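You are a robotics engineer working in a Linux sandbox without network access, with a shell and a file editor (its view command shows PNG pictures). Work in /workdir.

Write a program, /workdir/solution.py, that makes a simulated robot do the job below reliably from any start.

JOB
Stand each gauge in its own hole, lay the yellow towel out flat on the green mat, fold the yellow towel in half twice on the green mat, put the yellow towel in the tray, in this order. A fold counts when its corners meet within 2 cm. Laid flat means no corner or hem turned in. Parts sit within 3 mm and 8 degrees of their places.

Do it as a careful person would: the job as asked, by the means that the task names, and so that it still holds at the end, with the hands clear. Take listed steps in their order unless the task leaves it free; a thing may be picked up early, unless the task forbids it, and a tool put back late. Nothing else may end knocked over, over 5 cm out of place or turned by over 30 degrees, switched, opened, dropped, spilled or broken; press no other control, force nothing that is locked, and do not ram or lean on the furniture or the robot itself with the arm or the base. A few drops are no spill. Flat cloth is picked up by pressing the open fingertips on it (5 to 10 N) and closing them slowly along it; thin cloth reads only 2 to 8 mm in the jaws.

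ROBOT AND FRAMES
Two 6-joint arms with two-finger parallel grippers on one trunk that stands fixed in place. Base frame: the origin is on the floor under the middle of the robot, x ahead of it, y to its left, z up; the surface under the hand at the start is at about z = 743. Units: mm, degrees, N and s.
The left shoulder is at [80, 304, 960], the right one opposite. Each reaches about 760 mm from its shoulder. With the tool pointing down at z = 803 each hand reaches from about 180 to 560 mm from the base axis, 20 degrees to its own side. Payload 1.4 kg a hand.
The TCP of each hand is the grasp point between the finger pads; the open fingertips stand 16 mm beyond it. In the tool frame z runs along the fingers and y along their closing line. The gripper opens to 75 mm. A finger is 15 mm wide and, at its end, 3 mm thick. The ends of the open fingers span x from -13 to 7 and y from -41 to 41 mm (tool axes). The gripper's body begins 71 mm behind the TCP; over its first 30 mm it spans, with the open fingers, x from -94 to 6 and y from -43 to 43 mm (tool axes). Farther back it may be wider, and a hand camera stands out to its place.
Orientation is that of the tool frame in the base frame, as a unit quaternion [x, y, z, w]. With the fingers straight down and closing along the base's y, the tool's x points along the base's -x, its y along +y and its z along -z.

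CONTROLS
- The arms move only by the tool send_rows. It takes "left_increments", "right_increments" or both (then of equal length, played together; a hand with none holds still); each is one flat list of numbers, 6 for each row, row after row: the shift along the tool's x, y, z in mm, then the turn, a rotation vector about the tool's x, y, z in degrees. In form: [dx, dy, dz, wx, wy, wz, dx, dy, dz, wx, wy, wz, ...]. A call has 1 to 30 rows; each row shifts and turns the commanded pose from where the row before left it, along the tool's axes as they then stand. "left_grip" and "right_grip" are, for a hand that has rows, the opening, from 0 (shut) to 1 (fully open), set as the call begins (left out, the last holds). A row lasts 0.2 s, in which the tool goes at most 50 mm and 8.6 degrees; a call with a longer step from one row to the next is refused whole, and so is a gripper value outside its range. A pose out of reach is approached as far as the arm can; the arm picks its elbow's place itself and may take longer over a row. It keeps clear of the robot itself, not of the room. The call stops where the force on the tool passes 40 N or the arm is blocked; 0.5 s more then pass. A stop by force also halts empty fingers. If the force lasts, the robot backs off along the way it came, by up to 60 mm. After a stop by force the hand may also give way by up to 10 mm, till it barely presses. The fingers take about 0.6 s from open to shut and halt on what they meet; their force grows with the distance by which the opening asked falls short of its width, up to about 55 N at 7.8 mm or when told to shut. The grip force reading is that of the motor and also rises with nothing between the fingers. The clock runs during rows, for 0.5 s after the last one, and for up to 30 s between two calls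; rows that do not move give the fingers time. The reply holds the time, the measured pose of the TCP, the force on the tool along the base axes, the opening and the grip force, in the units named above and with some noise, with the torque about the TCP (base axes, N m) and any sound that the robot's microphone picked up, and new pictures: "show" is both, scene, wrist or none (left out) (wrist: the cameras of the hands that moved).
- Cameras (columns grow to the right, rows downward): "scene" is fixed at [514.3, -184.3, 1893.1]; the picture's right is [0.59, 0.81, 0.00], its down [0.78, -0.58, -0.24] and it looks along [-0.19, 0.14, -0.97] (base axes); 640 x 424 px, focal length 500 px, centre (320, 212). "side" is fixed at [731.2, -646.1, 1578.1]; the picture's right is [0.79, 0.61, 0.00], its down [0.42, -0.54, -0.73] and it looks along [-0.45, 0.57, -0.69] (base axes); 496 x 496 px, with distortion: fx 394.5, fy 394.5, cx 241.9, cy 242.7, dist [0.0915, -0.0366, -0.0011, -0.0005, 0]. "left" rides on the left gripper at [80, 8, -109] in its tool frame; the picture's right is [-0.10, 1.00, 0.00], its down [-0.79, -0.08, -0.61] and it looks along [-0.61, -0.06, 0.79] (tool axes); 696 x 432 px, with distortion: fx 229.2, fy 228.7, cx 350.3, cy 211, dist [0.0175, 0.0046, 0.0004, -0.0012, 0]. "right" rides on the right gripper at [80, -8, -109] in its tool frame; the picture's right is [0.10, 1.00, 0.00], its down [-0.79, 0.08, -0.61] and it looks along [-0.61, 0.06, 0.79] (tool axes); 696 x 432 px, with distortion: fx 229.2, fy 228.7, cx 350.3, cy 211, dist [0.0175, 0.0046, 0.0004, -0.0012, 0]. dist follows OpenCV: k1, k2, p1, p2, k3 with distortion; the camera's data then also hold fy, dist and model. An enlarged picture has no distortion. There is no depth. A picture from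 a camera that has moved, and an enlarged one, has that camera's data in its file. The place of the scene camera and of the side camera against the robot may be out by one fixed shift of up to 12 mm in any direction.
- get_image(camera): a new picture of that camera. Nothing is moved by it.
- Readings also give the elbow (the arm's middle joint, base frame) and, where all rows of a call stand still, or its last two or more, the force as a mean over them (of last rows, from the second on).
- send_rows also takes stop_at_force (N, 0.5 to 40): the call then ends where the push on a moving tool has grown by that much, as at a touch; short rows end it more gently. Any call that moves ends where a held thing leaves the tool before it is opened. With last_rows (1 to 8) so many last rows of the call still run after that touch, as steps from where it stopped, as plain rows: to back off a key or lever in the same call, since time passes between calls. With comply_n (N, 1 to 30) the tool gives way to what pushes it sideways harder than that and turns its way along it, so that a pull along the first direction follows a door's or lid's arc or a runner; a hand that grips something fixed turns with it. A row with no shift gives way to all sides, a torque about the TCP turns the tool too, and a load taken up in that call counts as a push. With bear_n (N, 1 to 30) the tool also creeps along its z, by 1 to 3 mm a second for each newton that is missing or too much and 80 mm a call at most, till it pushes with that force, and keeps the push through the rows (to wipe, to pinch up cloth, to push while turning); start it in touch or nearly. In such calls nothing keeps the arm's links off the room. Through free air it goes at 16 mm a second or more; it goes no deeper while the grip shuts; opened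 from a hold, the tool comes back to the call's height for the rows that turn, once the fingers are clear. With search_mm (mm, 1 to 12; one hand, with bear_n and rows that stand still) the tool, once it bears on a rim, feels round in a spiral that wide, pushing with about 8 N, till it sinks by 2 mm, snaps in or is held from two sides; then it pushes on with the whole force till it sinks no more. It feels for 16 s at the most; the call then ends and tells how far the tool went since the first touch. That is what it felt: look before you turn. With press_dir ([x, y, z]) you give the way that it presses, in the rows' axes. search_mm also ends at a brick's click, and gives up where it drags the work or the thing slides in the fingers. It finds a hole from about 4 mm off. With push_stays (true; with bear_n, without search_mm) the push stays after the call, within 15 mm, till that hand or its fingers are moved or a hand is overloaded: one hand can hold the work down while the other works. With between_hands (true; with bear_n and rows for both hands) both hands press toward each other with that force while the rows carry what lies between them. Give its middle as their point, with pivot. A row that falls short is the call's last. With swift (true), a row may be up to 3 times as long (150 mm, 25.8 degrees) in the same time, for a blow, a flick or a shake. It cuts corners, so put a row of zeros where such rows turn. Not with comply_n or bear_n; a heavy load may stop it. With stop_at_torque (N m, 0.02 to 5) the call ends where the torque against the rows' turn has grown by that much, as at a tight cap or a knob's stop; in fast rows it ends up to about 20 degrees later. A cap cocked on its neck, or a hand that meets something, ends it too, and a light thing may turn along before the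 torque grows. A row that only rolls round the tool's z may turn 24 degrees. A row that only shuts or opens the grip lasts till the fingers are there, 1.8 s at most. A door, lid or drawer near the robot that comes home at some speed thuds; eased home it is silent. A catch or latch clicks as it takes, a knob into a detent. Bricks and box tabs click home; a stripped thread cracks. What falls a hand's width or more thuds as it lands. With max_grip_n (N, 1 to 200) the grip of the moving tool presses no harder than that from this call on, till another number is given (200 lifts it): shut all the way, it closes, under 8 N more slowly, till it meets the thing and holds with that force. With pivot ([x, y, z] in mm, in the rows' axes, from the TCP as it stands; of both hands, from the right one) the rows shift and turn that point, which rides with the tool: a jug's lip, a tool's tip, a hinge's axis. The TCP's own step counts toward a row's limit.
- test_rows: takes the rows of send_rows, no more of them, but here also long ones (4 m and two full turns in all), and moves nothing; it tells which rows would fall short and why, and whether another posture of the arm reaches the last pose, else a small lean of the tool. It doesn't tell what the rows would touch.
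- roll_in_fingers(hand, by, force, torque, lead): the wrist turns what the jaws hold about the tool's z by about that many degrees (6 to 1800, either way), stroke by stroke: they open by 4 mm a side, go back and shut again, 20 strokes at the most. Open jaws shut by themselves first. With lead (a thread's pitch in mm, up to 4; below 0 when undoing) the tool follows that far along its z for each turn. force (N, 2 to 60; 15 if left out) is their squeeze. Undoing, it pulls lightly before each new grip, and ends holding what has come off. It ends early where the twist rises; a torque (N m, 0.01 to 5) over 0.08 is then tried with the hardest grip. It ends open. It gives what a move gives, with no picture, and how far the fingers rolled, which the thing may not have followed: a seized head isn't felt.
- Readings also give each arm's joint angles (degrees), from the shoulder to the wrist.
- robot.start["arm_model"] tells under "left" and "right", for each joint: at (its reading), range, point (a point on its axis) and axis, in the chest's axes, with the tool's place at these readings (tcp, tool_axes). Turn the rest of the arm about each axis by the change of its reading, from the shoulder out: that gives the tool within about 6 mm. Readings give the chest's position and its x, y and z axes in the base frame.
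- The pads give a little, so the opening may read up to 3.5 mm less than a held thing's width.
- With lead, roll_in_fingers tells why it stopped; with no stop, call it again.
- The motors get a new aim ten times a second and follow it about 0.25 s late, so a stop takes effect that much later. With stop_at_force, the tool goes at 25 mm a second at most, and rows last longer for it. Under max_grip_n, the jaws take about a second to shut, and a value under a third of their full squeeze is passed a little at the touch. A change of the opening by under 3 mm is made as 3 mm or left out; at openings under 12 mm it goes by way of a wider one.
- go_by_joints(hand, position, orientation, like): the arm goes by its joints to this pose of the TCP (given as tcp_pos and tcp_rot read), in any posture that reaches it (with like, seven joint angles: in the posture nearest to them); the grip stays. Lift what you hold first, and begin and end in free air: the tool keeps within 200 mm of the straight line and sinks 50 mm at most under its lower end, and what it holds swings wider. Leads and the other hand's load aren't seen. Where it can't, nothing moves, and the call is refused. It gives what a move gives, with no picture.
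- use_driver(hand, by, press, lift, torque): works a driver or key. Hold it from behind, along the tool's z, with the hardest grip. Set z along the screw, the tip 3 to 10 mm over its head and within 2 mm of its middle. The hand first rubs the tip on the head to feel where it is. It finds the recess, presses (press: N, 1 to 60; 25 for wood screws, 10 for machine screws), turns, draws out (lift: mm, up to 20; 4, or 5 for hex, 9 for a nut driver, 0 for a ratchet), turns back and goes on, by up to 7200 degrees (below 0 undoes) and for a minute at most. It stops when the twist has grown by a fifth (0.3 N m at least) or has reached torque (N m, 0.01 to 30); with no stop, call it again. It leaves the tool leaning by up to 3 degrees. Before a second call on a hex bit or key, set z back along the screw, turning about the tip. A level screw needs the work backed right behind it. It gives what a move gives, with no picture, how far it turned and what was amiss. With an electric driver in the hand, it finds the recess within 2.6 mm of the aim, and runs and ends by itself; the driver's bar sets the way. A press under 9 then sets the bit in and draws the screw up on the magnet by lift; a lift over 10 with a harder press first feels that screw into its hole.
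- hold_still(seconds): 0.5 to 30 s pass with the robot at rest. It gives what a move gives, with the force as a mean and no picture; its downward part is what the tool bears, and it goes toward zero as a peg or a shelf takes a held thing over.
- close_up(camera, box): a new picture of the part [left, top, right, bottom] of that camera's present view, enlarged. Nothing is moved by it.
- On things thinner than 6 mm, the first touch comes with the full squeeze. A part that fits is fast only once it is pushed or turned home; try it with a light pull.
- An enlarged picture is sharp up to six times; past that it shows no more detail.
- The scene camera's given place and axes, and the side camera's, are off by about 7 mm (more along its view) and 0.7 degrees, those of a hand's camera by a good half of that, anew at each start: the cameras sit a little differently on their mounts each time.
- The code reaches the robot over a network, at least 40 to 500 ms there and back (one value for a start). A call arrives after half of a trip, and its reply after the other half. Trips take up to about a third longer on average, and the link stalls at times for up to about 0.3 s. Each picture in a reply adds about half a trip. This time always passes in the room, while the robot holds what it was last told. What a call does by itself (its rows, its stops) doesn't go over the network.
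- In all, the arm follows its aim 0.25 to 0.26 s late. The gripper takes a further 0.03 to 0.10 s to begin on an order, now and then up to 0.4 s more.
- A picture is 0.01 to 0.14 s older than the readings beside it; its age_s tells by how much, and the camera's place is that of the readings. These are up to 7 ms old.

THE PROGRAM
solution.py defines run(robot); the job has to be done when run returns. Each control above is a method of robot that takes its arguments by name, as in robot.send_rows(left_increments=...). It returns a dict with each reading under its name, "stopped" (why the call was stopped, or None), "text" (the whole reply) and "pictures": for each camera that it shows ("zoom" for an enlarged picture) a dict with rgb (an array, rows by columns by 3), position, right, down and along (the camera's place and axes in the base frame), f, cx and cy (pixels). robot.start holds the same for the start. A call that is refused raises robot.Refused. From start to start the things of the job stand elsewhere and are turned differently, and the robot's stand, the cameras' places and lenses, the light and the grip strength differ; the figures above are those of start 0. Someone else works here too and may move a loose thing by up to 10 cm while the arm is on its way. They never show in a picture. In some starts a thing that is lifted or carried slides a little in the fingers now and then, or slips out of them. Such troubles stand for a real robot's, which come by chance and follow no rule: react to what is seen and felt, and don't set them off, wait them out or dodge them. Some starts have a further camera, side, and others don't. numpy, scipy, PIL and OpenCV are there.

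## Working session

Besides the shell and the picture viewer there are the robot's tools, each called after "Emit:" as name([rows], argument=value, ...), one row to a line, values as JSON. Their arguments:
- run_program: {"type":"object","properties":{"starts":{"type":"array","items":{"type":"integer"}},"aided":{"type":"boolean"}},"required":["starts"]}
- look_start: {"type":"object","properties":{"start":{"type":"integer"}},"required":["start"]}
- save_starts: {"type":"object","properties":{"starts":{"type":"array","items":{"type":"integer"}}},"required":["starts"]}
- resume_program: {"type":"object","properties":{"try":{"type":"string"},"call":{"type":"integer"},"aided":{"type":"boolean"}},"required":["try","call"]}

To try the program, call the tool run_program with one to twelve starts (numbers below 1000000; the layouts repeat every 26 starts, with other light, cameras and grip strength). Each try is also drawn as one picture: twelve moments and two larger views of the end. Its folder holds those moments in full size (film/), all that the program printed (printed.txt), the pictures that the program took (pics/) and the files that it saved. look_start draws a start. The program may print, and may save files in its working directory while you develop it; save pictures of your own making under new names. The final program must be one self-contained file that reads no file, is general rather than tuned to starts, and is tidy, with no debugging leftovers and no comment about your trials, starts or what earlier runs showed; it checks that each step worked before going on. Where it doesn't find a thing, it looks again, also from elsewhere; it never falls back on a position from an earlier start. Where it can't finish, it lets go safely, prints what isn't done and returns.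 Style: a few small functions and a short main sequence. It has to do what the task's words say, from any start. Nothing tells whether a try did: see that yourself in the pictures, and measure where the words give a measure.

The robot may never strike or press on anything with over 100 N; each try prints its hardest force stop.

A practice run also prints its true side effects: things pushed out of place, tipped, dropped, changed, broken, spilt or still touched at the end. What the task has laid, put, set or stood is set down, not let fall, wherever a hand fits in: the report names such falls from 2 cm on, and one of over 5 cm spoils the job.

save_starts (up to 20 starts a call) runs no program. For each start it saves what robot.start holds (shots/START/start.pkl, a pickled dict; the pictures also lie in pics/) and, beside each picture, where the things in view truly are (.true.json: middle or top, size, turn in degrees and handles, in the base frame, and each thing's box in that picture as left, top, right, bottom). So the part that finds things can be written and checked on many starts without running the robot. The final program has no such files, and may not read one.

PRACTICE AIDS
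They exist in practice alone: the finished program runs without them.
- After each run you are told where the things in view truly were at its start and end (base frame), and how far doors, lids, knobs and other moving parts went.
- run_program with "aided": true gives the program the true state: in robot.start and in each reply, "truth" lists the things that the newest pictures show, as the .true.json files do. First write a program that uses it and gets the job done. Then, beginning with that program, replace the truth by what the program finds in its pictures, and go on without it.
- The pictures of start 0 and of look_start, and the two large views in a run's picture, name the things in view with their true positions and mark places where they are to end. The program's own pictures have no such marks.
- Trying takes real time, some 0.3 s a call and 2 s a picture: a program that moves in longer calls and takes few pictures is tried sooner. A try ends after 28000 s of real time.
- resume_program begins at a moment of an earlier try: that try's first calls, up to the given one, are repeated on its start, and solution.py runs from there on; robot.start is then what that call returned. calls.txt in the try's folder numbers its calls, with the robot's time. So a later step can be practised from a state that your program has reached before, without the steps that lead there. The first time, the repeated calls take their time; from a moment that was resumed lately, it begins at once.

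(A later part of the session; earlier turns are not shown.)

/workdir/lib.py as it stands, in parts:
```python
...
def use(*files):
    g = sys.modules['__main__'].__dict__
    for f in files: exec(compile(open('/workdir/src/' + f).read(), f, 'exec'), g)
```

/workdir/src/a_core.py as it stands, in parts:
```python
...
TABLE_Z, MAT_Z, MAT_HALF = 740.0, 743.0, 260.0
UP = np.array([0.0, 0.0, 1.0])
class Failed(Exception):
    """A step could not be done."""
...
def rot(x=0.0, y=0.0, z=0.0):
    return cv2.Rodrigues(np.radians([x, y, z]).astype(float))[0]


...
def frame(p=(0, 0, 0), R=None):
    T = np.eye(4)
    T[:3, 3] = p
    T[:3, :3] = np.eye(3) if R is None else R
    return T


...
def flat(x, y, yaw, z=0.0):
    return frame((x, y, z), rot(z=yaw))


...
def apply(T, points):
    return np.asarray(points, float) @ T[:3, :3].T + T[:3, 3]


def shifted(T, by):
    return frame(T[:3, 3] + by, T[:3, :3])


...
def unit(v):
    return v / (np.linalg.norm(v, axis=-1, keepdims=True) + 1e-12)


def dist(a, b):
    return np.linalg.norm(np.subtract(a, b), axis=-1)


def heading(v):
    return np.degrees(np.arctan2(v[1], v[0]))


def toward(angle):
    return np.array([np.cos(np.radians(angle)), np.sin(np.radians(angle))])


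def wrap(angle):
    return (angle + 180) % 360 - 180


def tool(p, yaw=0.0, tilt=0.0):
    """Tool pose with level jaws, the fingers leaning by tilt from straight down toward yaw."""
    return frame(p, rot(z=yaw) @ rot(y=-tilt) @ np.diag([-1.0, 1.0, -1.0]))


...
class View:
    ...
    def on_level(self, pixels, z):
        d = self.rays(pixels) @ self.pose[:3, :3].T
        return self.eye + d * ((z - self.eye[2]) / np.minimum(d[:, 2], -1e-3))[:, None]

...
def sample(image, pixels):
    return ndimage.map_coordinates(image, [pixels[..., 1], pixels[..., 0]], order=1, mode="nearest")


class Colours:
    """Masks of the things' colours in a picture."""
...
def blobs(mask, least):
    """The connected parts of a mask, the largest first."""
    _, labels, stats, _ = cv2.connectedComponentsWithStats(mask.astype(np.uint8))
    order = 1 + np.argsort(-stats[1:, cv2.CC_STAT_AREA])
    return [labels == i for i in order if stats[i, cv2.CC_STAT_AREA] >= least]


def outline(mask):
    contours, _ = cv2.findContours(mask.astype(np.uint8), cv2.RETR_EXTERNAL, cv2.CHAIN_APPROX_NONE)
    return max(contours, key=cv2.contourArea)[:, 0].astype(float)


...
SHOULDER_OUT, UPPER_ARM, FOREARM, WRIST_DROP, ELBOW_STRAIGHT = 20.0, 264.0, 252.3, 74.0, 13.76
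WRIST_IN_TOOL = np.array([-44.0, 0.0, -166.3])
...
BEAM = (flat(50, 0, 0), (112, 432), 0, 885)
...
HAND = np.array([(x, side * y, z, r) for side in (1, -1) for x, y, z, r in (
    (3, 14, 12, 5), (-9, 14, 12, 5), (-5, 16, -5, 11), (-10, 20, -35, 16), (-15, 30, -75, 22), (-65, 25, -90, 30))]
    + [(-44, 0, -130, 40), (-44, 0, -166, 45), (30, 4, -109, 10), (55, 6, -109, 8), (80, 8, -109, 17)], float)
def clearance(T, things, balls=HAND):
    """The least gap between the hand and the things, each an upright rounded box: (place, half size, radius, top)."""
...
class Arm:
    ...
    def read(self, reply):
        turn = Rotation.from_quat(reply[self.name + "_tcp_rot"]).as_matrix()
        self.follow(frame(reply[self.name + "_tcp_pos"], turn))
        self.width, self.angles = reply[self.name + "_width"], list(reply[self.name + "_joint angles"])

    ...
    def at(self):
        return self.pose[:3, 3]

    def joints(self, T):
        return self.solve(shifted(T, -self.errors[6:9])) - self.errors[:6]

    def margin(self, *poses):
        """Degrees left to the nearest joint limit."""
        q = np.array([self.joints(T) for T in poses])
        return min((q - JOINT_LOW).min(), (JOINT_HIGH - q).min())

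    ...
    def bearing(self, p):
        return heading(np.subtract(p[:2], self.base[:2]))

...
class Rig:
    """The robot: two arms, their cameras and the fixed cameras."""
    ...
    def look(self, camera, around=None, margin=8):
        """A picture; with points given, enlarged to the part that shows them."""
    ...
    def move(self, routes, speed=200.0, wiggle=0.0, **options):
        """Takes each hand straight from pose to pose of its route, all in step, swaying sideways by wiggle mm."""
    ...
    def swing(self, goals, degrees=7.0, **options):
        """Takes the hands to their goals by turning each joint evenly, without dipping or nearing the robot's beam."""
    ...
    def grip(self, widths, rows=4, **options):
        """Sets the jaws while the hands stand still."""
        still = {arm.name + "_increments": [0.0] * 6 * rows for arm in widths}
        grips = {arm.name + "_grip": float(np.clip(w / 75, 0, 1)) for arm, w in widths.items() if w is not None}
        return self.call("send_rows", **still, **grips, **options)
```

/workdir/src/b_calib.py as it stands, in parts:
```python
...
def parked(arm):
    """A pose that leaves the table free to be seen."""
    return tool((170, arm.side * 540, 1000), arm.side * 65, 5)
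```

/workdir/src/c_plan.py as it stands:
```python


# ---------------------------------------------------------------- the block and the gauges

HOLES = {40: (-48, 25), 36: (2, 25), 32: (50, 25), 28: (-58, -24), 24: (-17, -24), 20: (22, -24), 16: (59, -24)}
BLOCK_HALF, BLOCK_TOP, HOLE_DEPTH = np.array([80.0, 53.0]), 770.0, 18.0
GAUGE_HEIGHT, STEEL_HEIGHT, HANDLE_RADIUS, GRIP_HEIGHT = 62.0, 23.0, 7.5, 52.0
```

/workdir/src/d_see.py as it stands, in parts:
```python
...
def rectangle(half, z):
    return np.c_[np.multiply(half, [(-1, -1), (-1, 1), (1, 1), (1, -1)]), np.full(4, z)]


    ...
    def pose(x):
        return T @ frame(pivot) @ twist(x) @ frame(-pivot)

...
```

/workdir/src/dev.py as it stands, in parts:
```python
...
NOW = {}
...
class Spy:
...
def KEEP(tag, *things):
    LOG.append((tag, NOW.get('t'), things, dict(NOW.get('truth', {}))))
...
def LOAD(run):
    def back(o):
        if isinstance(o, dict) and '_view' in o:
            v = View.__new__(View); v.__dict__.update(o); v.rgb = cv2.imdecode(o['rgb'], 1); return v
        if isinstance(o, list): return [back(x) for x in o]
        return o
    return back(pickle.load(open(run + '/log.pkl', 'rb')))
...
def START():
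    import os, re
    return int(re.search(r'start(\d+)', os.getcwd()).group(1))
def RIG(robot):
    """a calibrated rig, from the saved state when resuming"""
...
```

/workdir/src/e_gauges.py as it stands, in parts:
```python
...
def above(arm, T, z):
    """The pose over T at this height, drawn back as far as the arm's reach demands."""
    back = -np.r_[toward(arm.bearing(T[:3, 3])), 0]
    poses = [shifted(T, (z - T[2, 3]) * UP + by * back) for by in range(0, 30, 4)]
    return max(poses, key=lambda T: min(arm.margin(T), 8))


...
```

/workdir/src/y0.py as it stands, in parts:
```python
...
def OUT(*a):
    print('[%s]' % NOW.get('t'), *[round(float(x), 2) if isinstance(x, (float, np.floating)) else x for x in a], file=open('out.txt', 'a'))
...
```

View /workdir/v/a.png

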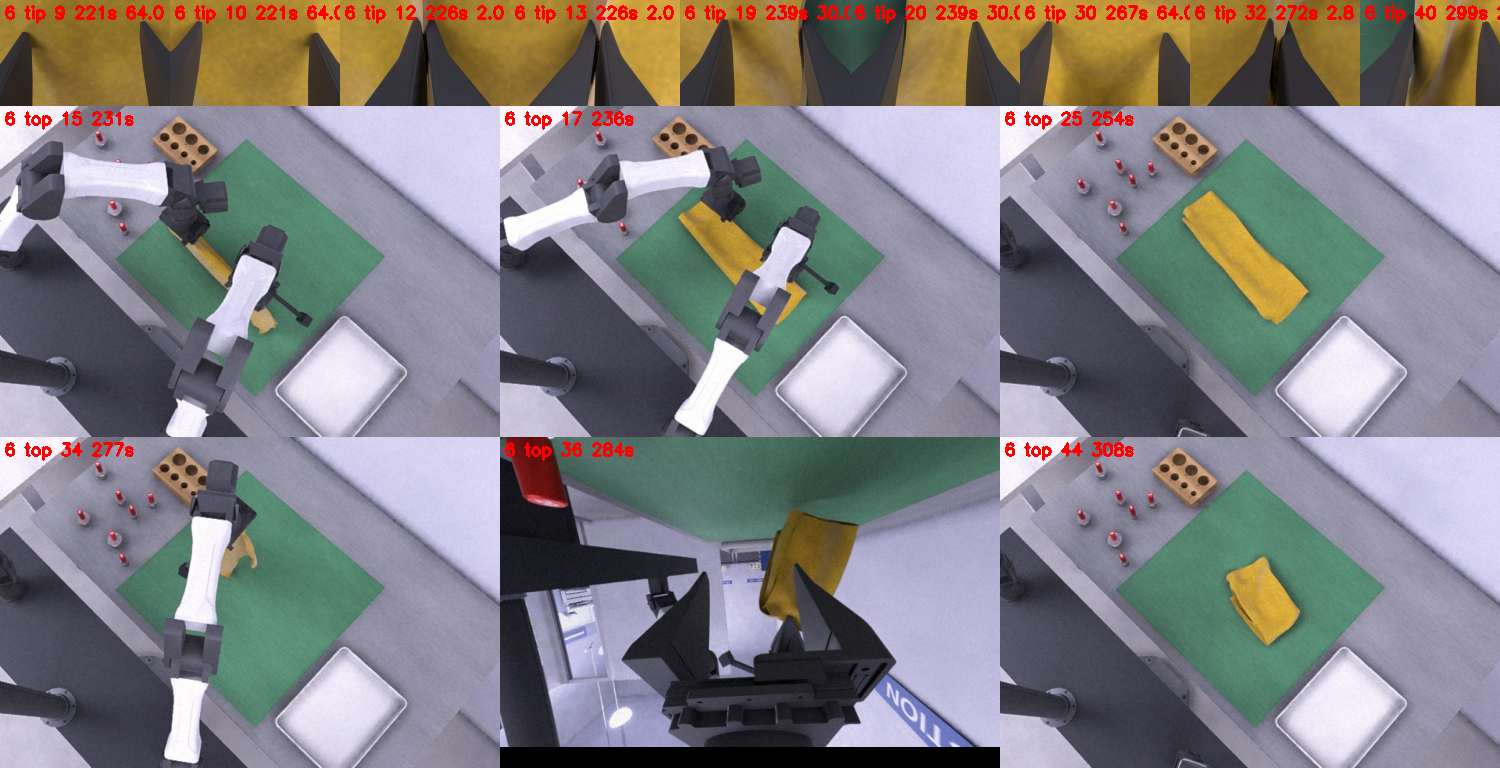

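```bash
cd /workdir; cat > src/f_towel.py <<'E'


# ---------------------------------------------------------------- seeing the towel

LONG, SHORT, CLOTH_Z = 398.0, 266.0, MAT_Z + 1


def normal(v):
    return np.stack([-v[..., 1], v[..., 0]], -1)


def cross(a, b):
    return (normal(a) * b).sum(-1)


def angle_between(a, b):
    return np.degrees(np.arctan2(cross(a, b), (a * b).sum(-1)))


def fit_line(points):
    """A point of the line that best fits the points, its direction from the first to the last, and their scatter."""
    middle = points.mean(0)
    along = np.linalg.svd(points - middle, full_matrices=False)[2][0]
    return middle, along * np.sign(along @ (points[-1] - points[0]) + 1e-9), cross(along, points - middle).std()


def crossing(a, b):
    return a[0] + a[1] * cross(b[0] - a[0], b[1]) / (cross(a[1], b[1]) + 1e-9)


def towel_mask(rgb):
    colours = Colours(rgb)
    parts = blobs((colours.warmth > 0.13) & ~colours.red, 30)
    best = max(parts, key=lambda part: (colours.yellowness[part] > 0.24).sum(), default=None)
    return best if best is not None and (colours.yellowness[best] > 0.24).mean() > 0.3 else None


class Corner:
    """A corner of the towel's outline, and how much it looks like one of the towel's own that lies flat."""

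    def __init__(self, towel, index):
        self.index, rim = index, np.roll(towel.rim, -index, axis=0)
        lines = fit_line(rim[4:32]), fit_line(rim[-4:-32:-1])
        self.sides = [line[1] for line in lines]
        self.inward, self.angle = unit(sum(self.sides)), angle_between(*self.sides)
        self.blunt = dist(crossing(*lines), rim[np.arange(-6, 7)]).min()
        self.at = crossing(*lines) if self.blunt < 3 else rim[0]
        near = [self.at + a * self.sides[0] + b * self.sides[1] for a in range(5, 50, 3) for b in range(5, 55 - a, 3)]
        shade, slope = towel.shading(np.array(near))
        self.features = np.array([abs(self.angle - 90), self.blunt, max(line[2] for line in lines), shade.std(), slope.max()])
        self.worth = 4 - np.minimum(self.features * [0.1, 0.5, 1.5, 10, 25], 3).sum()


class Towel:
    """The towel's outline on the mat, anticlockwise in steps of a millimetre, with its shading and its corners."""

    def __init__(self, view, mask):
        self.view, rim = view, view.on_level(outline(mask), CLOTH_Z)[:, :2]
        rim = ndimage.gaussian_filter1d(rim, 1.5, axis=0, mode="wrap")
        area = cross(rim, np.roll(rim, -1, axis=0)).sum() / 2
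        rim = rim[::int(np.sign(area))]
        length = np.r_[0, np.cumsum(dist(rim[1:], rim[:-1]))]
        self.rim = np.c_[[np.interp(np.arange(length[-1]), length, part) for part in rim.T]].T
        self.open = abs(area) / (LONG * SHORT)
        self.middle = view.on_level(np.argwhere(mask).mean(0)[::-1], CLOTH_Z)[0, :2]
        scale = view.f / dist(view.eye, np.r_[self.middle, CLOTH_Z])
        self.shade = np.log(cv2.GaussianBlur(view.rgb[..., 0].astype(np.float32), (0, 0), 1.3 * scale) + 10)
        self.slope = np.hypot(*np.gradient(self.shade)) * scale
        bend = self.bend(14)
        peaks = np.flatnonzero((bend > 40) & (bend == ndimage.maximum_filter1d(bend, 31, mode="wrap")))
        self.corners = [Corner(self, index) for index in peaks]

    def bend(self, reach):
        return angle_between(self.rim - np.roll(self.rim, reach, axis=0), np.roll(self.rim, -reach, axis=0) - self.rim)

    def shading(self, points):
        pixels = self.view.pixels(np.c_[points, np.full(len(points), CLOTH_Z)])
        return sample(self.shade, pixels), sample(self.slope, pixels)

    def edge(self, a, b):
        """The length of the outline from one corner on to another, and its sharpest bend between them."""
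        length = (b.index - a.index) % len(self.rim)
        return length, np.abs(np.roll(self.bend(10), -a.index)[18:max(length - 18, 19)]).max()


def see_towel(rig):
    """Parks the arms and looks at the towel."""
    rig.swing({arm: parked(arm) for arm in rig.arms})
    for camera in list(rig.fixed) * 2:
        view = rig.look(camera, rectangle((MAT_HALF + 100, MAT_HALF + 260), MAT_Z) + np.r_[rig.mat[0], rig.mat[1] - 100, 0])
        mask = towel_mask(view.rgb)
        if mask is not None:
            view = rig.look(camera, view.on_level(outline(mask), CLOTH_Z))
            mask = towel_mask(view.rgb)
        if mask is not None:
            towel = Towel(view, mask)
            KEEP('towel', view); TRUE_TOWEL(towel)
            return towel
    raise Failed("the towel was not found")


# ---------------------------------------------------------------- holding the towel

TIP = np.array([3.0, 0.0, 16.0])


def tip(arm):
    return apply(arm.pose, TIP)


def tip_pose(p, yaw, tilt, roll=0.0):
    return tool(p, yaw, tilt) @ frame(R=rot(x=roll)) @ frame(-TIP)


def holding(arm, p, yaw, least=0):
    """The pose with the fingertips at p and the least tilt that the arm takes with ease."""
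    return max((tip_pose(p, yaw, tilt) for tilt in range(least, 95, 5)), key=lambda T: min(arm.margin(T), 7))


def limbs(arm, T):
    """Balls that cover the hand and the forearm at this pose."""
    q, wrist = arm.joints(T), apply(T, WRIST_IN_TOOL)
    elbow = arm.base + np.r_[(SHOULDER_OUT + UPPER_ARM * toward(q[1])[1]) * toward(q[0]), UPPER_ARM * toward(q[1])[0]]
    joint = apply(frame(wrist, rot(z=q[0]) @ rot(y=q[1] + q[2] + q[3] - 180)), WRIST_DROP * UP)
    forearm = [np.r_[joint + t * (elbow - joint), 50] for t in np.linspace(0, 1, 6)]
    return np.vstack([np.c_[apply(T, HAND[:, :3]), HAND[:, 3]], forearm])


def apart(poses):
    """The least gap between the two arms."""
    a, b = [limbs(arm, T) for arm, T in poses.items()]
    return (dist(a[:, None, :3], b[:, :3]) - a[:, None, 3] - b[:, 3]).min()


def pinch_poses(rig, arm, p, inward, turns=(0, 15, -15, 30, -30), roll=3.0):
    """Poses for a pinch at p that closes along the given way, the outer finger a little lower; each with its worth."""
    options = []
    for way in (1, -1):
        for turn in turns:
            poses = [tip_pose(np.r_[p, MAT_Z], heading(inward) + 90 * way + turn, tilt, -roll * way) for tilt in range(0, 55, 5)]
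            worths = [min(arm.margin(T, shifted(T, 40 * UP)) - 2, clearance(T, rig.things) - 8, 6) - k / 2 for k, T in enumerate(poses)]
            options.append((max(worths) - abs(turn) / 12 - 2 * (way != arm.side), poses[int(np.argmax(worths))]))
    return [option for option in options if option[0] > -6]


def press(rig, poses, opening, force):
    """Sets the open fingertips on the mat, or on the cloth that lies there."""
    rig.swing({arm: above(arm, T, T[2, 3] + 85) for arm, T in poses.items()}, grips=dict.fromkeys(poses, opening))
    rig.move({arm: [shifted(T, 25 * UP)] for arm, T in poses.items()}, 100)
    rig.move({arm: [shifted(T, 8 * UP)] for arm, T in poses.items()}, 40)
    for arm in poses:
        arm.load = -force
    rig.move({arm: [shifted(T, -2 * UP)] for arm, T in poses.items()}, 20, pressing=True)


def pinch(rig, poses, opening):
    press(rig, poses, opening, 7.0)
    for a in poses: tipview(rig, a)
    rig.grip(dict.fromkeys(poses, 0), 6, max_grip_n=GRIP)
    for arm in poses:
        arm.load = 0.0
        OUT(' pinch', arm.name, arm.width, tip(arm) - apply(poses[arm], TIP), 'tilt', np.degrees(np.arccos(-poses[arm][2, 2])))
    if min(arm.width for arm in poses) < 1:
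        raise Failed("the fingers missed the towel")
    rig.move({arm: [above(arm, arm.pose, arm.at[2] + 45)] for arm in poses}, 80, rest=0)


def release(rig, arms):
    rig.grip(dict.fromkeys(arms, 40), 2)
    for arm in arms:
        arm.load = 0.0
    rig.move({arm: [above(arm, arm.pose, arm.at[2] + 70)] for arm in arms}, 120, rest=0)


# ---------------------------------------------------------------- laying the towel out

def pair_worth(towel, a, b):
    """How likely two corners are to be the ends of one edge, a long one being worth more."""
    span = dist(a.at, b.at)
    length, bend = min(towel.edge(a, b), towel.edge(b, a))
    plain = np.clip((45 - bend) / 20, 0, 1)
    long = 3 * np.exp(-((span - LONG + 15) / 30) ** 2) + 2 * plain * np.exp(-((length - LONG + 15) / 40) ** 2)
    short = 2.5 * plain * np.exp(-((length - SHORT + 10) / 35) ** 2)
    return min(a.worth, 2) + min(b.worth, 2) + max(long, short) - 3 * (span > LONG + 25)


def corner_poses(rig, arm, corner):
    return pinch_poses(rig, arm, corner.at + INSET * corner.inward, corner.inward)


def plan_pair(rig, towel):
    """The best two corners to take: their worth, the hands' poses, and whether the towel lies beyond them."""
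    poses = {(arm, corner): corner_poses(rig, arm, corner) for arm in rig.arms for corner in towel.corners if corner.worth > -5}
    options = [(-99, None, None)]
    for a in towel.corners:
        for b in towel.corners:
            for first, A in poses.get((rig.left, a), []):
                for second, B in poses.get((rig.right, b), []) if a is not b else []:
                    worth = pair_worth(towel, a, b) + min(first, second) / 4 + (first + second) / 16
                    if worth > max(option[0] for option in options) and abs(wrap(heading(a.at - b.at) - 90)) < 100 and apart({rig.left: A, rig.right: B}) > 25:
                        options.append((worth, {rig.left: A, rig.right: B}, cross(b.at - a.at, towel.middle - a.at) > 0))
    return options[-1]


def both_at(rig, x, y, z, span, way):
    return {arm: holding(arm, (x, y + arm.side * span / 2, z), -45 * way * arm.side) for arm in rig.arms}


def both_along(rig, points, way):
    poses = [both_at(rig, *point, way) for point in points]
    return {arm: [pose[arm] for pose in poses] for arm in rig.arms}


def stretch(rig, x, y, z, way):
    """Lifts the towel and draws the hands apart till it holds them back. Gives their distance then."""
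    span = dist(tip(rig.left), tip(rig.right))
    rig.swing(both_at(rig, x, y, z, span - 10, way), degrees=6)
    for span in np.arange(span + 20, 480, 25):
        rig.move(both_along(rig, [(x, y, z, span)], way), 80, pressing=True, rest=1)
        reached = dist(tip(rig.left), tip(rig.right))
        OUT('  stretch', span, reached, [a.width for a in rig.arms])
        if span - reached > 14:
            break
    return reached - 4


def lay_by_two(rig, beyond):
    """Stretches the towel between the hands and lays it down, trailing it over the mat."""
    near, way = max(rig.mat[0] - MAT_HALF + 15, 285), -1 if beyond else 1
    span = stretch(rig, 400, np.clip(0, rig.mat[1] - 45, rig.mat[1] + 45), 1000, way)
    hang = np.interp(span, (230, 330, 370, 410), (LONG, SHORT, SHORT, 230)) - 27
    way = 1 if hang > 300 else way
    y = rig.mat[1] + np.clip(-rig.mat[1], *np.multiply((-1, 1), max(MAT_HALF - span / 2 - 45, 0)))
    start, end = (near - 25, min(near + hang, 625)) if way > 0 else (near + hang + 55, near + 27)
    OUT(' LAY', span, hang, way, y)
    rig.swing(both_at(rig, start, y, MAT_Z + hang + 35, span, way), degrees=6, pressing=True)
    TRUE_HANG(rig)
    points = [(start + t * (end - start), y, MAT_Z + max((1 - 1.08 * t) * hang + 15, 14), span) for t in np.linspace(0.1, 1, 10)]
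    rig.move(both_along(rig, points, way), 130, pressing=True)
    OUT(' laid', [tip(a) for a in rig.arms])
    release(rig, rig.arms)


def drag_by_one(rig, towel):
    """Takes the best corner with one hand, or else the towel's middle, and trails the towel across the mat."""
    options = [(min(corner.worth, 2) + worth / 4, arm, T) for corner in towel.corners for arm in rig.arms
               for worth, T in corner_poses(rig, arm, corner)]
    options += [(worth / 4 - 5, arm, T) for arm in rig.arms for way in ((0, 1), (1, 0)) for worth, T in pinch_poses(rig, arm, towel.middle, way)]
    if not options:
        raise Failed("the towel is out of reach")
    _, arm, T = max(options, key=lambda option: option[0])
    pinch(rig, {arm: T}, OPENING)
    x, y = max(rig.mat[0] - MAT_HALF + 130, 380), np.clip(0, rig.mat[1] - 45, rig.mat[1] + 45)
    route = [(x, y - arm.side * (190 - 390 * t), 1180 - min(t * 450, 420)) for t in np.linspace(0, 1, 10)]
    route = [holding(arm, p, arm.bearing(p)) for p in route]
    rig.swing({arm: route[0]}, degrees=6)
    rig.move({arm: route[1:]}, 150)
    release(rig, [arm])


def lay_out(rig):
    for _ in range(LAYS):
        towel = see_towel(rig)
        try:
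            worth, poses, beyond = plan_pair(rig, towel)
            OUT('PAIR', worth, poses and [TRUE_CORNER(T) for T in poses.values()], beyond)
            if worth > 0:
                pinch(rig, poses, OPENING)
                lay_by_two(rig, beyond)
            else:
                drag_by_one(rig, towel)
        except Failed as trouble:
            OUT('TROUBLE', str(trouble)[:80])
            release(rig, rig.arms)
    see_towel(rig)
E
cat > src/y4.py <<'E'


def TC():
    t = NOW['truth'].get('yellow towel'); return None if t is None else np.array(t['own_corners'])
def TRUE_TOWEL(towel):
    C = TC()
    if C is None: return OUT('TOWEL', towel.open)
    OUT('TOWEL', towel.open, NOW['truth']['yellow towel']['lies_open'], C.astype(int).tolist(), [int(dist(C[i], C[(i + 1) % 4])) for i in range(4)])
def TRUE_CORNER(T):
    C = TC()
    if C is None: return ''
    d = dist(C[:, :2], apply(T, TIP)[:2]); return 'c%d:%.0f' % (d.argmin(), d.min())
def TRUE_HANG(rig):
    KEEP('hang', rig.look('scene'))
    if TC() is not None: OUT(' hang', TC().astype(int).tolist())
def tipview(rig, arm, tag='tip', r=45):
    KEEP(tag, '%.1f' % arm.width, rig.look(arm.name, apply(arm.pose, np.array([[0, -r, 16], [0, r, 16], [0, 0, -25]]))))
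E
cat > src/z5.py <<'E'


LAYS = 3
def main(robot):
    global GRIP, OPENING, INSET
    GRIP, OPENING, INSET = ((45, 44, 16), (15, 40, 28))[START() % 2]
    rig = RIG(robot); rig.things = [BEAM]
    lay_out(rig)
E
./build.sh a_core.py b_calib.py c_plan.py d_see.py e_gauges.py f_towel.py dev.py y0.py y4.py z5.py
cat > t41.py <<'E'
from lib import *
use('a_core.py','b_calib.py','c_plan.py','d_see.py','e_gauges.py','f_towel.py','dev.py','y0.py','y4.py')
import time
INSET=16
class Rb:
    start=pickle.load(open('shots/6/start.pkl','rb')); Refused=Exception
rig=Rig(Rb); rig.things=[BEAM]; rig.mat=np.array([505,-100,0.])
for tag,t,th,T in LOAD('runs/027_start6'):
    if tag=='top' and t.split()[0] in ('1','24'):
        v=th[0]; t0=time.time(); tw=Towel(v,towel_mask(v.rgb)); print(tw.open,[(c.at,c.features,round(c.worth,1)) for c in tw.corners])
        w,p,b=plan_pair(rig,tw); print(w,[apply(T,TIP) for T in p.values()],b,time.time()-t0, apart(p))
L,R=rig.arms
T=tip_pose(np.array([400,0,743.]),45,0,-3); print(apply(T,[[3,22,16],[3,-22,16]]))
for z in (1000,1150):
  for x in (260,400,580,625):
    for way in (1,-1):
      P=both_at(rig,x,-30,z,210,way); print(z,x,way,[(round(np.degrees(np.arccos(-T[2,2]))),round(a.margin(T))) for a,T in P.items()],round(apart(P)))
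E
python3 t41.py
```

```text
0.9832474813460871 [(array([296. , 107.5]), array([8.8, 2.3, 0.3, 0.1, 0. ]), np.float64(-0.6)), (array([ 270.1, -249.3]), array([30.4,  2.3,  0.4,  0. ,  0.1]), np.float64(-3.4)), (array([ 546.3, -279.7]), array([0.6, 3.7, 0.3, 0. , 0. ]), np.float64(1.2)), (array([546.2, 113.4]), array([2.8, 3.4, 0.1, 0. , 0. ]), np.float64(1.4))]
9.057276767758847 [array([535.5, 101.5, 743. ]), array([ 535.8, -267.6,  743. ])] False 0.18008899688720703 187.04018677486658
1.0014165635930379 [(array([308.4, 116.1]), array([8.6, 4.1, 0.7, 0. , 0. ]), np.float64(-0.7)), (array([ 571. , -273.8]), array([12.9,  2.2,  0.2,  0. ,  0.1]), np.float64(-0.5)), (array([576.6,  95.6]), array([23. ,  2.7,  0.3,  0.1,  0.1]), np.float64(-3.7))]
1.6673721205876637 [array([561.9,  89.4, 743. ]), array([ 558.5, -263.8,  743. ])] False 0.1260390281677246 192.30487419463756
[[384.5  15.5 744.2]
 [415.5 -15.5 741.8]]
1000 260 1 [(10, 11), (10, 11)] 46
1000 260 -1 [(0, 2), (5, 3)] 60
1000 400 1 [(15, 9), (15, 12)] 61
1000 400 -1 [(35, -3), (35, 7)] -12
1000 580 1 [(40, 9), (40, 20)] 137
1000 580 -1 [(85, 2), (65, 14)] -40
1000 625 1 [(50, 14), (50, 22)] 168
1000 625 -1 [(85, 4), (75, 14)] -48
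1150 260 1 [(40, 11), (40, 9)] 137
1150 260 -1 [(0, -48), (0, -42)] 68
1150 400 1 [(40, 9), (40, 8)] 137
1150 400 -1 [(60, -52), (45, -38)] -27
1150 580 1 [(65, 21), (60, 8)] 177
1150 580 -1 [(90, -1), (85, 6)] -65
1150 625 1 [(70, 12), (70, 18)] 180
1150 625 -1 [(90, -22), (90, 7)] -76
```

```bash
cd /workdir; python3 - <<'E'
s=open('src/f_towel.py').read()
s=s.replace("tilt, -roll * way)","tilt, roll * way)")
s=s.replace('''def both_at(rig, x, y, z, span, way):
    return {arm: holding(arm, (x, y + arm.side * span / 2, z), -45 * way * arm.side) for arm in rig.arms}


def both_along(rig, points, way):
    poses = [both_at(rig, *point, way) for point in points]''','''def both_at(rig, x, y, z, span, turn):
    return {arm: holding(arm, (x, y + arm.side * span / 2, z), -turn * arm.side) for arm in rig.arms}


def both_along(rig, points):
    poses = [both_at(rig, *point) for point in points]''')
s=s.replace("def stretch(rig, x, y, z, way)","def stretch(rig, x, y, z, turn)").replace("span - 10, way), degrees=6)","span - 10, turn), degrees=6)").replace("[(x, y, z, span)], way)","[(x, y, z, span, turn)])")
s=s.replace("1000, way)\n","1000, 40 * (way > 0))\n")
s=s.replace("hang + 35, span, way), degrees","hang + 35, span, 45 * (way > 0)), degrees")
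s=s.replace("+ 15, 14), span) for t in","+ 15, 14), span, 45 * way * max(way, t)) for t in").replace("both_along(rig, points, way)","both_along(rig, points)")
open('src/f_towel.py','w').write(s)
E
./build.sh a_core.py b_calib.py c_plan.py d_see.py e_gauges.py f_towel.py dev.py y0.py y4.py z5.py
```

```text
(no output)
```

Emit:
run_program(starts=[0,1,2,3,4,5,7,9], aided=true)

```text
start 0: the program crashed; ended at 66 s after 49 calls; force stops 1, the hardest at 58 N; side effects: none; picture: runs/030_start0/film.png
truly, at the start (base frame, mm): oak block middle [548.0, 361.0, 755.0], turned 20.0 degrees; sixteen millimetre gauge middle [419.0, 350.0, 771.0], turned -100.0 degrees; twenty millimetre gauge middle [217.0, 445.0, 771.0], turned -179.0 degrees; twenty-four millimetre gauge middle [217.0, 301.0, 771.0], turned 148.0 degrees; twenty-eight millimetre gauge middle [251.0, 512.0, 771.0], turned 42.0 degrees; thirty-two millimetre gauge middle [412.0, 299.0, 771.0], turned -82.0 degrees; thirty-six millimetre gauge middle [451.0, 498.0, 771.0], turned 126.0 degrees; forty millimetre gauge middle [282.0, 368.0, 771.0], turned -151.0 degrees; yellow towel middle [333.0, -134.0, 763.0], its own corners [[322.0, -191.0, 744.0], [372.0, -224.0, 790.0], [435.0, -115.0, 744.0], [260.0, -10.0, 744.0]], 29% lying open; green mat top [455.0, 0.0, 743.0], turned -90.0 degrees; tray top [370.0, -385.0, 744.0], turned -90.0 degrees
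truly, at the end (base frame, mm): oak block middle [548.0, 361.0, 755.0], turned 20.0 degrees; sixteen millimetre gauge middle [419.0, 350.0, 771.0], turned -100.0 degrees; twenty millimetre gauge middle [217.0, 445.0, 771.0], turned -179.0 degrees; twenty-four millimetre gauge middle [217.0, 301.0, 771.0], turned 148.0 degrees; twenty-eight millimetre gauge middle [251.0, 512.0, 771.0], turned 42.0 degrees; thirty-two millimetre gauge middle [412.0, 299.0, 771.0], turned -82.0 degrees; thirty-six millimetre gauge middle [451.0, 498.0, 771.0], turned 126.0 degrees; forty millimetre gauge middle [282.0, 368.0, 771.0], turned -151.0 degrees; yellow towel middle [358.0, -164.0, 762.0], its own corners [[319.0, -194.0, 744.0], [421.0, -221.0, 770.0], [477.0, -141.0, 751.0], [312.0, -123.0, 746.0]], 23% lying open; green mat top [455.0, 0.0, 743.0], turned -90.0 degrees; tray top [370.0, -385.0, 744.0], turned -90.0 degrees; tray middle [370.0, -385.0, 755.0], turned -90.0 degrees
[17 21s] calib [455.7   0.1   0. ] 0.71 5 5
[33 49s] astray left [-32.9  27.8  60.6  78.    0.2  -9.5] [-14.2   3.2  33.3 -30.4   1.2  76.6]
[33 49s] astray right [32.9 26.8 61.8 76.7  0.3  9. ] [ -2.5  19.5   8.4 -13.6   0.3  37.2]
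[39 55s] STOPPED stopped in row 7 (right hand): the force on the tool passed its limit at 58 N (the readings are from after the stop); the commanded pose is now the measured one
[41 57s] refused it found no way there; nothing moved
[44 66s] astray left [63.5  3.1 96.2 77.   2.3 -1.1] [ -0.4  -0.2  10.6 -10.5   0.1   0.3]
[44 66s] astray right [-64.3   2.9  96.1  76.2  -1.7   1.5] [  4.4   3.6   8.  -11.6   0.8  -2.9]
real 102 cpu 3
Traceback (most recent call last):
  File "solution.py", line 1518, in run
    try: main(spy)
         ~~~~^^^^^
  File "solution.py", line 1597, in main
    lay_out(rig)
    ~~~~~~~^^^^^
  File "solution.py", line 1464, in lay_out
    towel = see_towel(rig)
  File "solution.py", line 1300, in see_towel
    raise Failed("the towel was not found")
<run_path>.Failed: the towel was not found

start 1: the program crashed; ended at 31 s after 25 calls; force stops 0; side effects: none; picture: runs/030_start1/film.png
truly, at the start (base frame, mm): oak block middle [567.0, 305.0, 755.0], turned -156.0 degrees; sixteen millimetre gauge middle [442.0, 327.0, 771.0], turned 140.0 degrees; twenty millimetre gauge middle [265.0, 307.0, 771.0], turned -77.0 degrees; twenty-four millimetre gauge middle [373.0, 345.0, 771.0], turned -66.0 degrees; twenty-eight millimetre gauge middle [537.0, 422.0, 771.0], turned 25.0 degrees; thirty-two millimetre gauge middle [388.0, 421.0, 771.0], turned -86.0 degrees; thirty-six millimetre gauge middle [250.0, 229.0, 771.0], turned 156.0 degrees; forty millimetre gauge middle [322.0, 278.0, 771.0], turned -43.0 degrees; yellow towel middle [374.0, -144.0, 764.0], its own corners [[379.0, -191.0, 744.0], [462.0, -206.0, 772.0], [487.0, -156.0, 744.0], [315.0, -13.0, 744.0]], 28% lying open; green mat top [505.0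, -50.0, 743.0], turned -90.0 degrees; tray top [420.0, -435.0, 744.0], turned -90.0 degrees
truly, at the end (base frame, mm): oak block middle [567.0, 305.0, 755.0], turned -156.0 degrees; sixteen millimetre gauge middle [442.0, 327.0, 771.0], turned 140.0 degrees; twenty millimetre gauge middle [265.0, 307.0, 771.0], turned -77.0 degrees; twenty-four millimetre gauge middle [373.0, 345.0, 771.0], turned -66.0 degrees; twenty-eight millimetre gauge middle [537.0, 422.0, 771.0], turned 25.0 degrees; thirty-two millimetre gauge middle [388.0, 421.0, 771.0], turned -86.0 degrees; thirty-six millimetre gauge middle [250.0, 229.0, 771.0], turned 156.0 degrees; forty millimetre gauge middle [322.0, 278.0, 771.0], turned -43.0 degrees; yellow towel middle [374.0, -144.0, 764.0], its own corners [[379.0, -191.0, 744.0], [462.0, -206.0, 772.0], [487.0, -156.0, 744.0], [315.0, -13.0, 744.0]], 28% lying open; green mat top [505.0, -50.0, 743.0], turned -90.0 degrees; tray top [420.0, -435.0, 744.0], turned -90.0 degrees; tray middle [420.0, -435.0, 755.0], turned -90.0 degrees
[17 22s] calib [505.9 -50.4  -0.2] 0.62 5 5
real 37 cpu 2
Traceback (most recent call last):
  File "solution.py", line 1518, in run
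    try: main(spy)
         ~~~~^^^^^
  File "solution.py", line 1597, in main
    lay_out(rig)
    ~~~~~~~^^^^^
  File "solution.py", line 1464, in lay_out
    towel = see_towel(rig)
  File "solution.py", line 1300, in see_towel
    raise Failed("the towel was not found")
<run_path>.Failed: the towel was not found

start 2: the program crashed; ended at 28 s after 25 calls; force stops 0; side effects: none; picture: runs/030_start2/film.png
truly, at the start (base frame, mm): oak block middle [581.0, 369.0, 755.0], turned -156.0 degrees; sixteen millimetre gauge middle [350.0, 355.0, 771.0], turned 38.0 degrees; twenty millimetre gauge middle [329.0, 451.0, 771.0], turned -106.0 degrees; twenty-four millimetre gauge middle [220.0, 215.0, 771.0], turned -139.0 degrees; twenty-eight millimetre gauge middle [395.0, 324.0, 771.0], turned 86.0 degrees; thirty-two millimetre gauge middle [464.0, 227.0, 771.0], turned -171.0 degrees; thirty-six millimetre gauge middle [335.0, 245.0, 771.0], turned -96.0 degrees; forty millimetre gauge middle [241.0, 318.0, 771.0], turned -150.0 degrees; yellow towel middle [306.0, -195.0, 762.0], its own corners [[308.0, -246.0, 744.0], [375.0, -261.0, 777.0], [420.0, -151.0, 744.0], [208.0, -70.0, 744.0]], 33% lying open; green mat top [455.0, -100.0, 743.0], turned -90.0 degrees; tray top [370.0, -485.0, 744.0], turned -90.0 degrees
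truly, at the end (base frame, mm): oak block middle [581.0, 369.0, 755.0], turned -156.0 degrees; sixteen millimetre gauge middle [350.0, 355.0, 771.0], turned 38.0 degrees; twenty millimetre gauge middle [329.0, 451.0, 771.0], turned -106.0 degrees; twenty-four millimetre gauge middle [220.0, 215.0, 771.0], turned -139.0 degrees; twenty-eight millimetre gauge middle [395.0, 324.0, 771.0], turned 86.0 degrees; thirty-two millimetre gauge middle [464.0, 227.0, 771.0], turned -171.0 degrees; thirty-six millimetre gauge middle [335.0, 245.0, 771.0], turned -96.0 degrees; forty millimetre gauge middle [241.0, 318.0, 771.0], turned -150.0 degrees; yellow towel middle [306.0, -195.0, 762.0], its own corners [[308.0, -246.0, 744.0], [375.0, -261.0, 777.0], [420.0, -151.0, 744.0], [208.0, -70.0, 744.0]], 33% lying open; green mat top [455.0, -100.0, 743.0], turned -90.0 degrees; tray top [370.0, -485.0, 744.0], turned -90.0 degrees; tray middle [370.0, -485.0, 755.0], turned -90.0 degrees
[17 20s] calib [ 455.9 -100.1    0. ] 2.24 5 4
real 36 cpu 2
Traceback (most recent call last):
  File "solution.py", line 1518, in run
    try: main(spy)
         ~~~~^^^^^
  File "solution.py", line 1597, in main
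    lay_out(rig)
    ~~~~~~~^^^^^
  File "solution.py", line 1464, in lay_out
    towel = see_towel(rig)
  File "solution.py", line 1300, in see_towel
    raise Failed("the towel was not found")
<run_path>.Failed: the towel was not found

start 3: the program crashed; ended at 37 s after 25 calls; force stops 0; side effects: none; picture: runs/030_start3/film.png
truly, at the start (base frame, mm): oak block middle [616.0, 358.0, 755.0], turned 92.0 degrees; sixteen millimetre gauge middle [417.0, 350.0, 771.0], turned -143.0 degrees; twenty millimetre gauge middle [561.0, 243.0, 771.0], turned -93.0 degrees; twenty-four millimetre gauge middle [347.0, 432.0, 771.0], turned 70.0 degrees; twenty-eight millimetre gauge middle [328.0, 344.0, 771.0], turned -174.0 degrees; thirty-two millimetre gauge middle [521.0, 384.0, 771.0], turned 3.0 degrees; thirty-six millimetre gauge middle [467.0, 312.0, 771.0], turned 82.0 degrees; forty millimetre gauge middle [436.0, 418.0, 771.0], turned -166.0 degrees; yellow towel middle [382.0, -214.0, 761.0], its own corners [[383.0, -276.0, 744.0], [398.0, -371.0, 772.0], [406.0, -157.0, 744.0], [267.0, -136.0, 741.0]], 29% lying open; green mat top [555.0, -50.0, 743.0], turned -90.0 degrees; tray top [470.0, -435.0, 744.0], turned -90.0 degrees; tray middle [470.0, -435.0, 755.0], turned -90.0 degrees
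truly, at the end (base frame, mm): oak block middle [616.0, 358.0, 755.0], turned 92.0 degrees; sixteen millimetre gauge middle [417.0, 350.0, 771.0], turned -143.0 degrees; twenty millimetre gauge middle [561.0, 243.0, 771.0], turned -93.0 degrees; twenty-four millimetre gauge middle [347.0, 432.0, 771.0], turned 70.0 degrees; twenty-eight millimetre gauge middle [328.0, 344.0, 771.0], turned -174.0 degrees; thirty-two millimetre gauge middle [521.0, 384.0, 771.0], turned 3.0 degrees; thirty-six millimetre gauge middle [467.0, 312.0, 771.0], turned 82.0 degrees; forty millimetre gauge middle [436.0, 418.0, 771.0], turned -166.0 degrees; yellow towel middle [382.0, -214.0, 761.0], its own corners [[383.0, -276.0, 744.0], [398.0, -371.0, 772.0], [406.0, -157.0, 744.0], [267.0, -136.0, 741.0]], 29% lying open; green mat top [555.0, -50.0, 743.0], turned -90.0 degrees; tray top [470.0, -435.0, 744.0], turned -90.0 degrees; tray middle [470.0, -435.0, 755.0], turned -90.0 degrees
[17 26s] calib [556.5 -49.8   0.2] 0.65 5 5
real 42 cpu 2
Traceback (most recent call last):
  File "solution.py", line 1518, in run
    try: main(spy)
         ~~~~^^^^^
  File "solution.py", line 1597, in main
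    lay_out(rig)
    ~~~~~~~^^^^^
  File "solution.py", line 1464, in lay_out
    towel = see_towel(rig)
  File "solution.py", line 1300, in see_towel
    raise Failed("the towel was not found")
<run_path>.Failed: the towel was not found

start 4: the program crashed; ended at 28 s after 25 calls; force stops 0; side effects: none; picture: runs/030_start4/film.png
truly, at the start (base frame, mm): oak block middle [679.0, 353.0, 755.0], turned 178.0 degrees; sixteen millimetre gauge middle [439.0, 467.0, 771.0], turned 74.0 degrees; twenty millimetre gauge middle [564.0, 293.0, 771.0], turned 139.0 degrees; twenty-four millimetre gauge middle [562.0, 474.0, 771.0], turned -24.0 degrees; twenty-eight millimetre gauge middle [441.0, 277.0, 771.0], turned -48.0 degrees; thirty-two millimetre gauge middle [380.0, 414.0, 771.0], turned -161.0 degrees; thirty-six millimetre gauge middle [448.0, 389.0, 771.0], turned 69.0 degrees; forty millimetre gauge middle [522.0, 356.0, 771.0], turned -177.0 degrees; yellow towel middle [391.0, -194.0, 760.0], its own corners [[364.0, -223.0, 744.0], [447.0, -329.0, 769.0], [454.0, -222.0, 744.0], [340.0, -50.0, 744.0]], 31% lying open; green mat top [555.0, -50.0, 743.0], turned -90.0 degrees; tray top [470.0, -435.0, 744.0], turned -90.0 degrees; tray middle [470.0, -435.0, 755.0], turned -90.0 degrees
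truly, at the end (base frame, mm): oak block middle [679.0, 353.0, 755.0], turned 178.0 degrees; sixteen millimetre gauge middle [439.0, 467.0, 771.0], turned 74.0 degrees; twenty millimetre gauge middle [564.0, 293.0, 771.0], turned 139.0 degrees; twenty-four millimetre gauge middle [562.0, 474.0, 771.0], turned -24.0 degrees; twenty-eight millimetre gauge middle [441.0, 277.0, 771.0], turned -48.0 degrees; thirty-two millimetre gauge middle [380.0, 414.0, 771.0], turned -161.0 degrees; thirty-six millimetre gauge middle [448.0, 389.0, 771.0], turned 69.0 degrees; forty millimetre gauge middle [522.0, 356.0, 771.0], turned -177.0 degrees; yellow towel middle [391.0, -194.0, 760.0], its own corners [[364.0, -223.0, 744.0], [447.0, -329.0, 769.0], [454.0, -222.0, 744.0], [340.0, -50.0, 744.0]], 31% lying open; green mat top [555.0, -50.0, 743.0], turned -90.0 degrees; tray top [470.0, -435.0, 744.0], turned -90.0 degrees; tray middle [470.0, -435.0, 755.0], turned -90.0 degrees
[17 21s] calib [555.5 -50.9  -0.1] 0.71 5 5
real 35 cpu 2
Traceback (most recent call last):
  File "solution.py", line 1518, in run
    try: main(spy)
         ~~~~^^^^^
  File "solution.py", line 1597, in main
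    lay_out(rig)
    ~~~~~~~^^^^^
  File "solution.py", line 1464, in lay_out
    towel = see_towel(rig)
  File "solution.py", line 1300, in see_towel
    raise Failed("the towel was not found")
<run_path>.Failed: the towel was not found

start 5: the program ran to its end; ended at 145 s after 72 calls; force stops 0; side effects: none; picture: runs/030_start5/film.png
truly, at the start (base frame, mm): oak block middle [611.0, 345.0, 755.0], turned 42.0 degrees; sixteen millimetre gauge middle [448.0, 433.0, 771.0], turned -42.0 degrees; twenty millimetre gauge middle [328.0, 221.0, 771.0], turned 70.0 degrees; twenty-four millimetre gauge middle [300.0, 270.0, 771.0], turned -142.0 degrees; twenty-eight millimetre gauge middle [396.0, 407.0, 771.0], turned -97.0 degrees; thirty-two millimetre gauge middle [401.0, 265.0, 771.0], turned -100.0 degrees; thirty-six millimetre gauge middle [371.0, 339.0, 771.0], turned 86.0 degrees; forty millimetre gauge middle [374.0, 499.0, 771.0], turned -69.0 degrees; yellow towel middle [331.0, -192.0, 763.0], its own corners [[317.0, -240.0, 744.0], [427.0, -219.0, 773.0], [438.0, -172.0, 744.0], [235.0, -97.0, 743.0]], 27% lying open; green mat top [505.0, -50.0, 743.0], turned -90.0 degrees; tray top [420.0, -435.0, 744.0], turned -90.0 degrees; tray middle [420.0, -435.0, 755.0], turned -90.0 degrees
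truly, at the end (base frame, mm): oak block middle [611.0, 345.0, 755.0], turned 42.0 degrees; sixteen millimetre gauge middle [448.0, 433.0, 771.0], turned -42.0 degrees; twenty millimetre gauge middle [328.0, 221.0, 771.0], turned 70.0 degrees; twenty-four millimetre gauge middle [300.0, 270.0, 771.0], turned -142.0 degrees; twenty-eight millimetre gauge middle [396.0, 407.0, 771.0], turned -97.0 degrees; thirty-two millimetre gauge middle [401.0, 265.0, 771.0], turned -100.0 degrees; thirty-six millimetre gauge middle [371.0, 339.0, 771.0], turned 86.0 degrees; forty millimetre gauge middle [374.0, 499.0, 771.0], turned -69.0 degrees; yellow towel middle [399.0, -33.0, 746.0], its own corners [[316.0, -146.0, 744.0], [489.0, -210.0, 744.0], [548.0, 142.0, 744.0], [285.0, 166.0, 744.0]], 86% lying open; green mat top [505.0, -50.0, 743.0], turned -90.0 degrees; tray top [420.0, -435.0, 744.0], turned -90.0 degrees; tray middle [420.0, -435.0, 755.0], turned -90.0 degrees
[17 24s] calib [506.5 -50.    0.1] 0.63 5 5
real 210 cpu 3

start 7: the program crashed; ended at 32 s after 25 calls; force stops 0; side effects: none; picture: runs/030_start7/film.png
truly, at the start (base frame, mm): oak block middle [613.0, 405.0, 755.0], turned 13.0 degrees; sixteen millimetre gauge middle [356.0, 399.0, 771.0], turned 4.0 degrees; twenty millimetre gauge middle [457.0, 529.0, 771.0], turned -146.0 degrees; twenty-four millimetre gauge middle [474.0, 462.0, 771.0], turned 29.0 degrees; twenty-eight millimetre gauge middle [400.0, 371.0, 771.0], turned 151.0 degrees; thirty-two millimetre gauge middle [360.0, 500.0, 771.0], turned -91.0 degrees; thirty-six millimetre gauge middle [525.0, 589.0, 771.0], turned 156.0 degrees; forty millimetre gauge middle [330.0, 564.0, 771.0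], turned -46.0 degrees; yellow towel middle [376.0, -97.0, 762.0], its own corners [[378.0, -144.0, 744.0], [473.0, -140.0, 744.0], [461.0, -54.0, 744.0], [324.0, 23.0, 744.0]], 31% lying open; green mat top [555.0, 50.0, 743.0], turned -90.0 degrees; tray top [470.0, -335.0, 744.0], turned -90.0 degrees
truly, at the end (base frame, mm): oak block middle [613.0, 405.0, 755.0], turned 13.0 degrees; sixteen millimetre gauge middle [356.0, 399.0, 771.0], turned 4.0 degrees; twenty millimetre gauge middle [457.0, 529.0, 771.0], turned -146.0 degrees; twenty-four millimetre gauge middle [474.0, 462.0, 771.0], turned 29.0 degrees; twenty-eight millimetre gauge middle [400.0, 371.0, 771.0], turned 151.0 degrees; thirty-two millimetre gauge middle [360.0, 500.0, 771.0], turned -91.0 degrees; thirty-six millimetre gauge middle [525.0, 589.0, 771.0], turned 156.0 degrees; forty millimetre gauge middle [330.0, 564.0, 771.0], turned -46.0 degrees; yellow towel middle [376.0, -97.0, 762.0], its own corners [[378.0, -144.0, 744.0], [473.0, -140.0, 744.0], [461.0, -54.0, 744.0], [324.0, 23.0, 744.0]], 31% lying open; green mat top [555.0, 50.0, 743.0], turned -90.0 degrees; tray top [470.0, -335.0, 744.0], turned -90.0 degrees; tray middle [470.0, -335.0, 755.0], turned -90.0 degrees
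[17 23s] calib [556.9  50.6   0.1] 0.7 5 5
real 37 cpu 2
Traceback (most recent call last):
  File "solution.py", line 1518, in run
    try: main(spy)
         ~~~~^^^^^
  File "solution.py", line 1597, in main
    lay_out(rig)
    ~~~~~~~^^^^^
  File "solution.py", line 1464, in lay_out
    towel = see_towel(rig)
  File "solution.py", line 1300, in see_towel
    raise Failed("the towel was not found")
<run_path>.Failed: the towel was not found

start 9: the program crashed; ended at 39 s after 25 calls; force stops 0; side effects: none; picture: runs/030_start9/film.png
truly, at the start (base frame, mm): oak block middle [623.0, 356.0, 755.0], turned 174.0 degrees; sixteen millimetre gauge middle [505.0, 402.0, 771.0], turned -143.0 degrees; twenty millimetre gauge middle [260.0, 389.0, 771.0], turned 98.0 degrees; twenty-four millimetre gauge middle [387.0, 244.0, 771.0], turned -121.0 degrees; twenty-eight millimetre gauge middle [447.0, 334.0, 771.0], turned 179.0 degrees; thirty-two millimetre gauge middle [266.0, 295.0, 771.0], turned -159.0 degrees; thirty-six millimetre gauge middle [344.0, 436.0, 771.0], turned -134.0 degrees; forty millimetre gauge middle [528.0, 252.0, 771.0], turned 72.0 degrees; yellow towel middle [338.0, -208.0, 766.0], its own corners [[337.0, -263.0, 744.0], [457.0, -216.0, 744.0], [428.0, -170.0, 744.0], [237.0, -149.0, 743.0]], 25% lying open; green mat top [505.0, -50.0, 743.0], turned -90.0 degrees; tray top [420.0, -435.0, 744.0], turned -90.0 degrees
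truly, at the end (base frame, mm): oak block middle [623.0, 356.0, 755.0], turned 174.0 degrees; sixteen millimetre gauge middle [505.0, 402.0, 771.0], turned -143.0 degrees; twenty millimetre gauge middle [260.0, 389.0, 771.0], turned 98.0 degrees; twenty-four millimetre gauge middle [387.0, 244.0, 771.0], turned -121.0 degrees; twenty-eight millimetre gauge middle [447.0, 334.0, 771.0], turned 179.0 degrees; thirty-two millimetre gauge middle [266.0, 295.0, 771.0], turned -159.0 degrees; thirty-six millimetre gauge middle [344.0, 436.0, 771.0], turned -134.0 degrees; forty millimetre gauge middle [528.0, 252.0, 771.0], turned 72.0 degrees; yellow towel middle [338.0, -208.0, 766.0], its own corners [[337.0, -263.0, 744.0], [457.0, -216.0, 744.0], [428.0, -170.0, 744.0], [237.0, -149.0, 743.0]], 25% lying open; green mat top [505.0, -50.0, 743.0], turned -90.0 degrees; tray top [420.0, -435.0, 744.0], turned -90.0 degrees; tray middle [420.0, -435.0, 755.0], turned -90.0 degrees
[17 27s] calib [507.1 -48.7   0.3] 0.63 3 5
real 42 cpu 2
Traceback (most recent call last):
  File "solution.py", line 1518, in run
    try: main(spy)
         ~~~~^^^^^
  File "solution.py", line 1597, in main
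    lay_out(rig)
    ~~~~~~~^^^^^
  File "solution.py", line 1464, in lay_out
    towel = see_towel(rig)
  File "solution.py", line 1300, in see_towel
    raise Failed("the towel was not found")
<run_path>.Failed: the towel was not found
```

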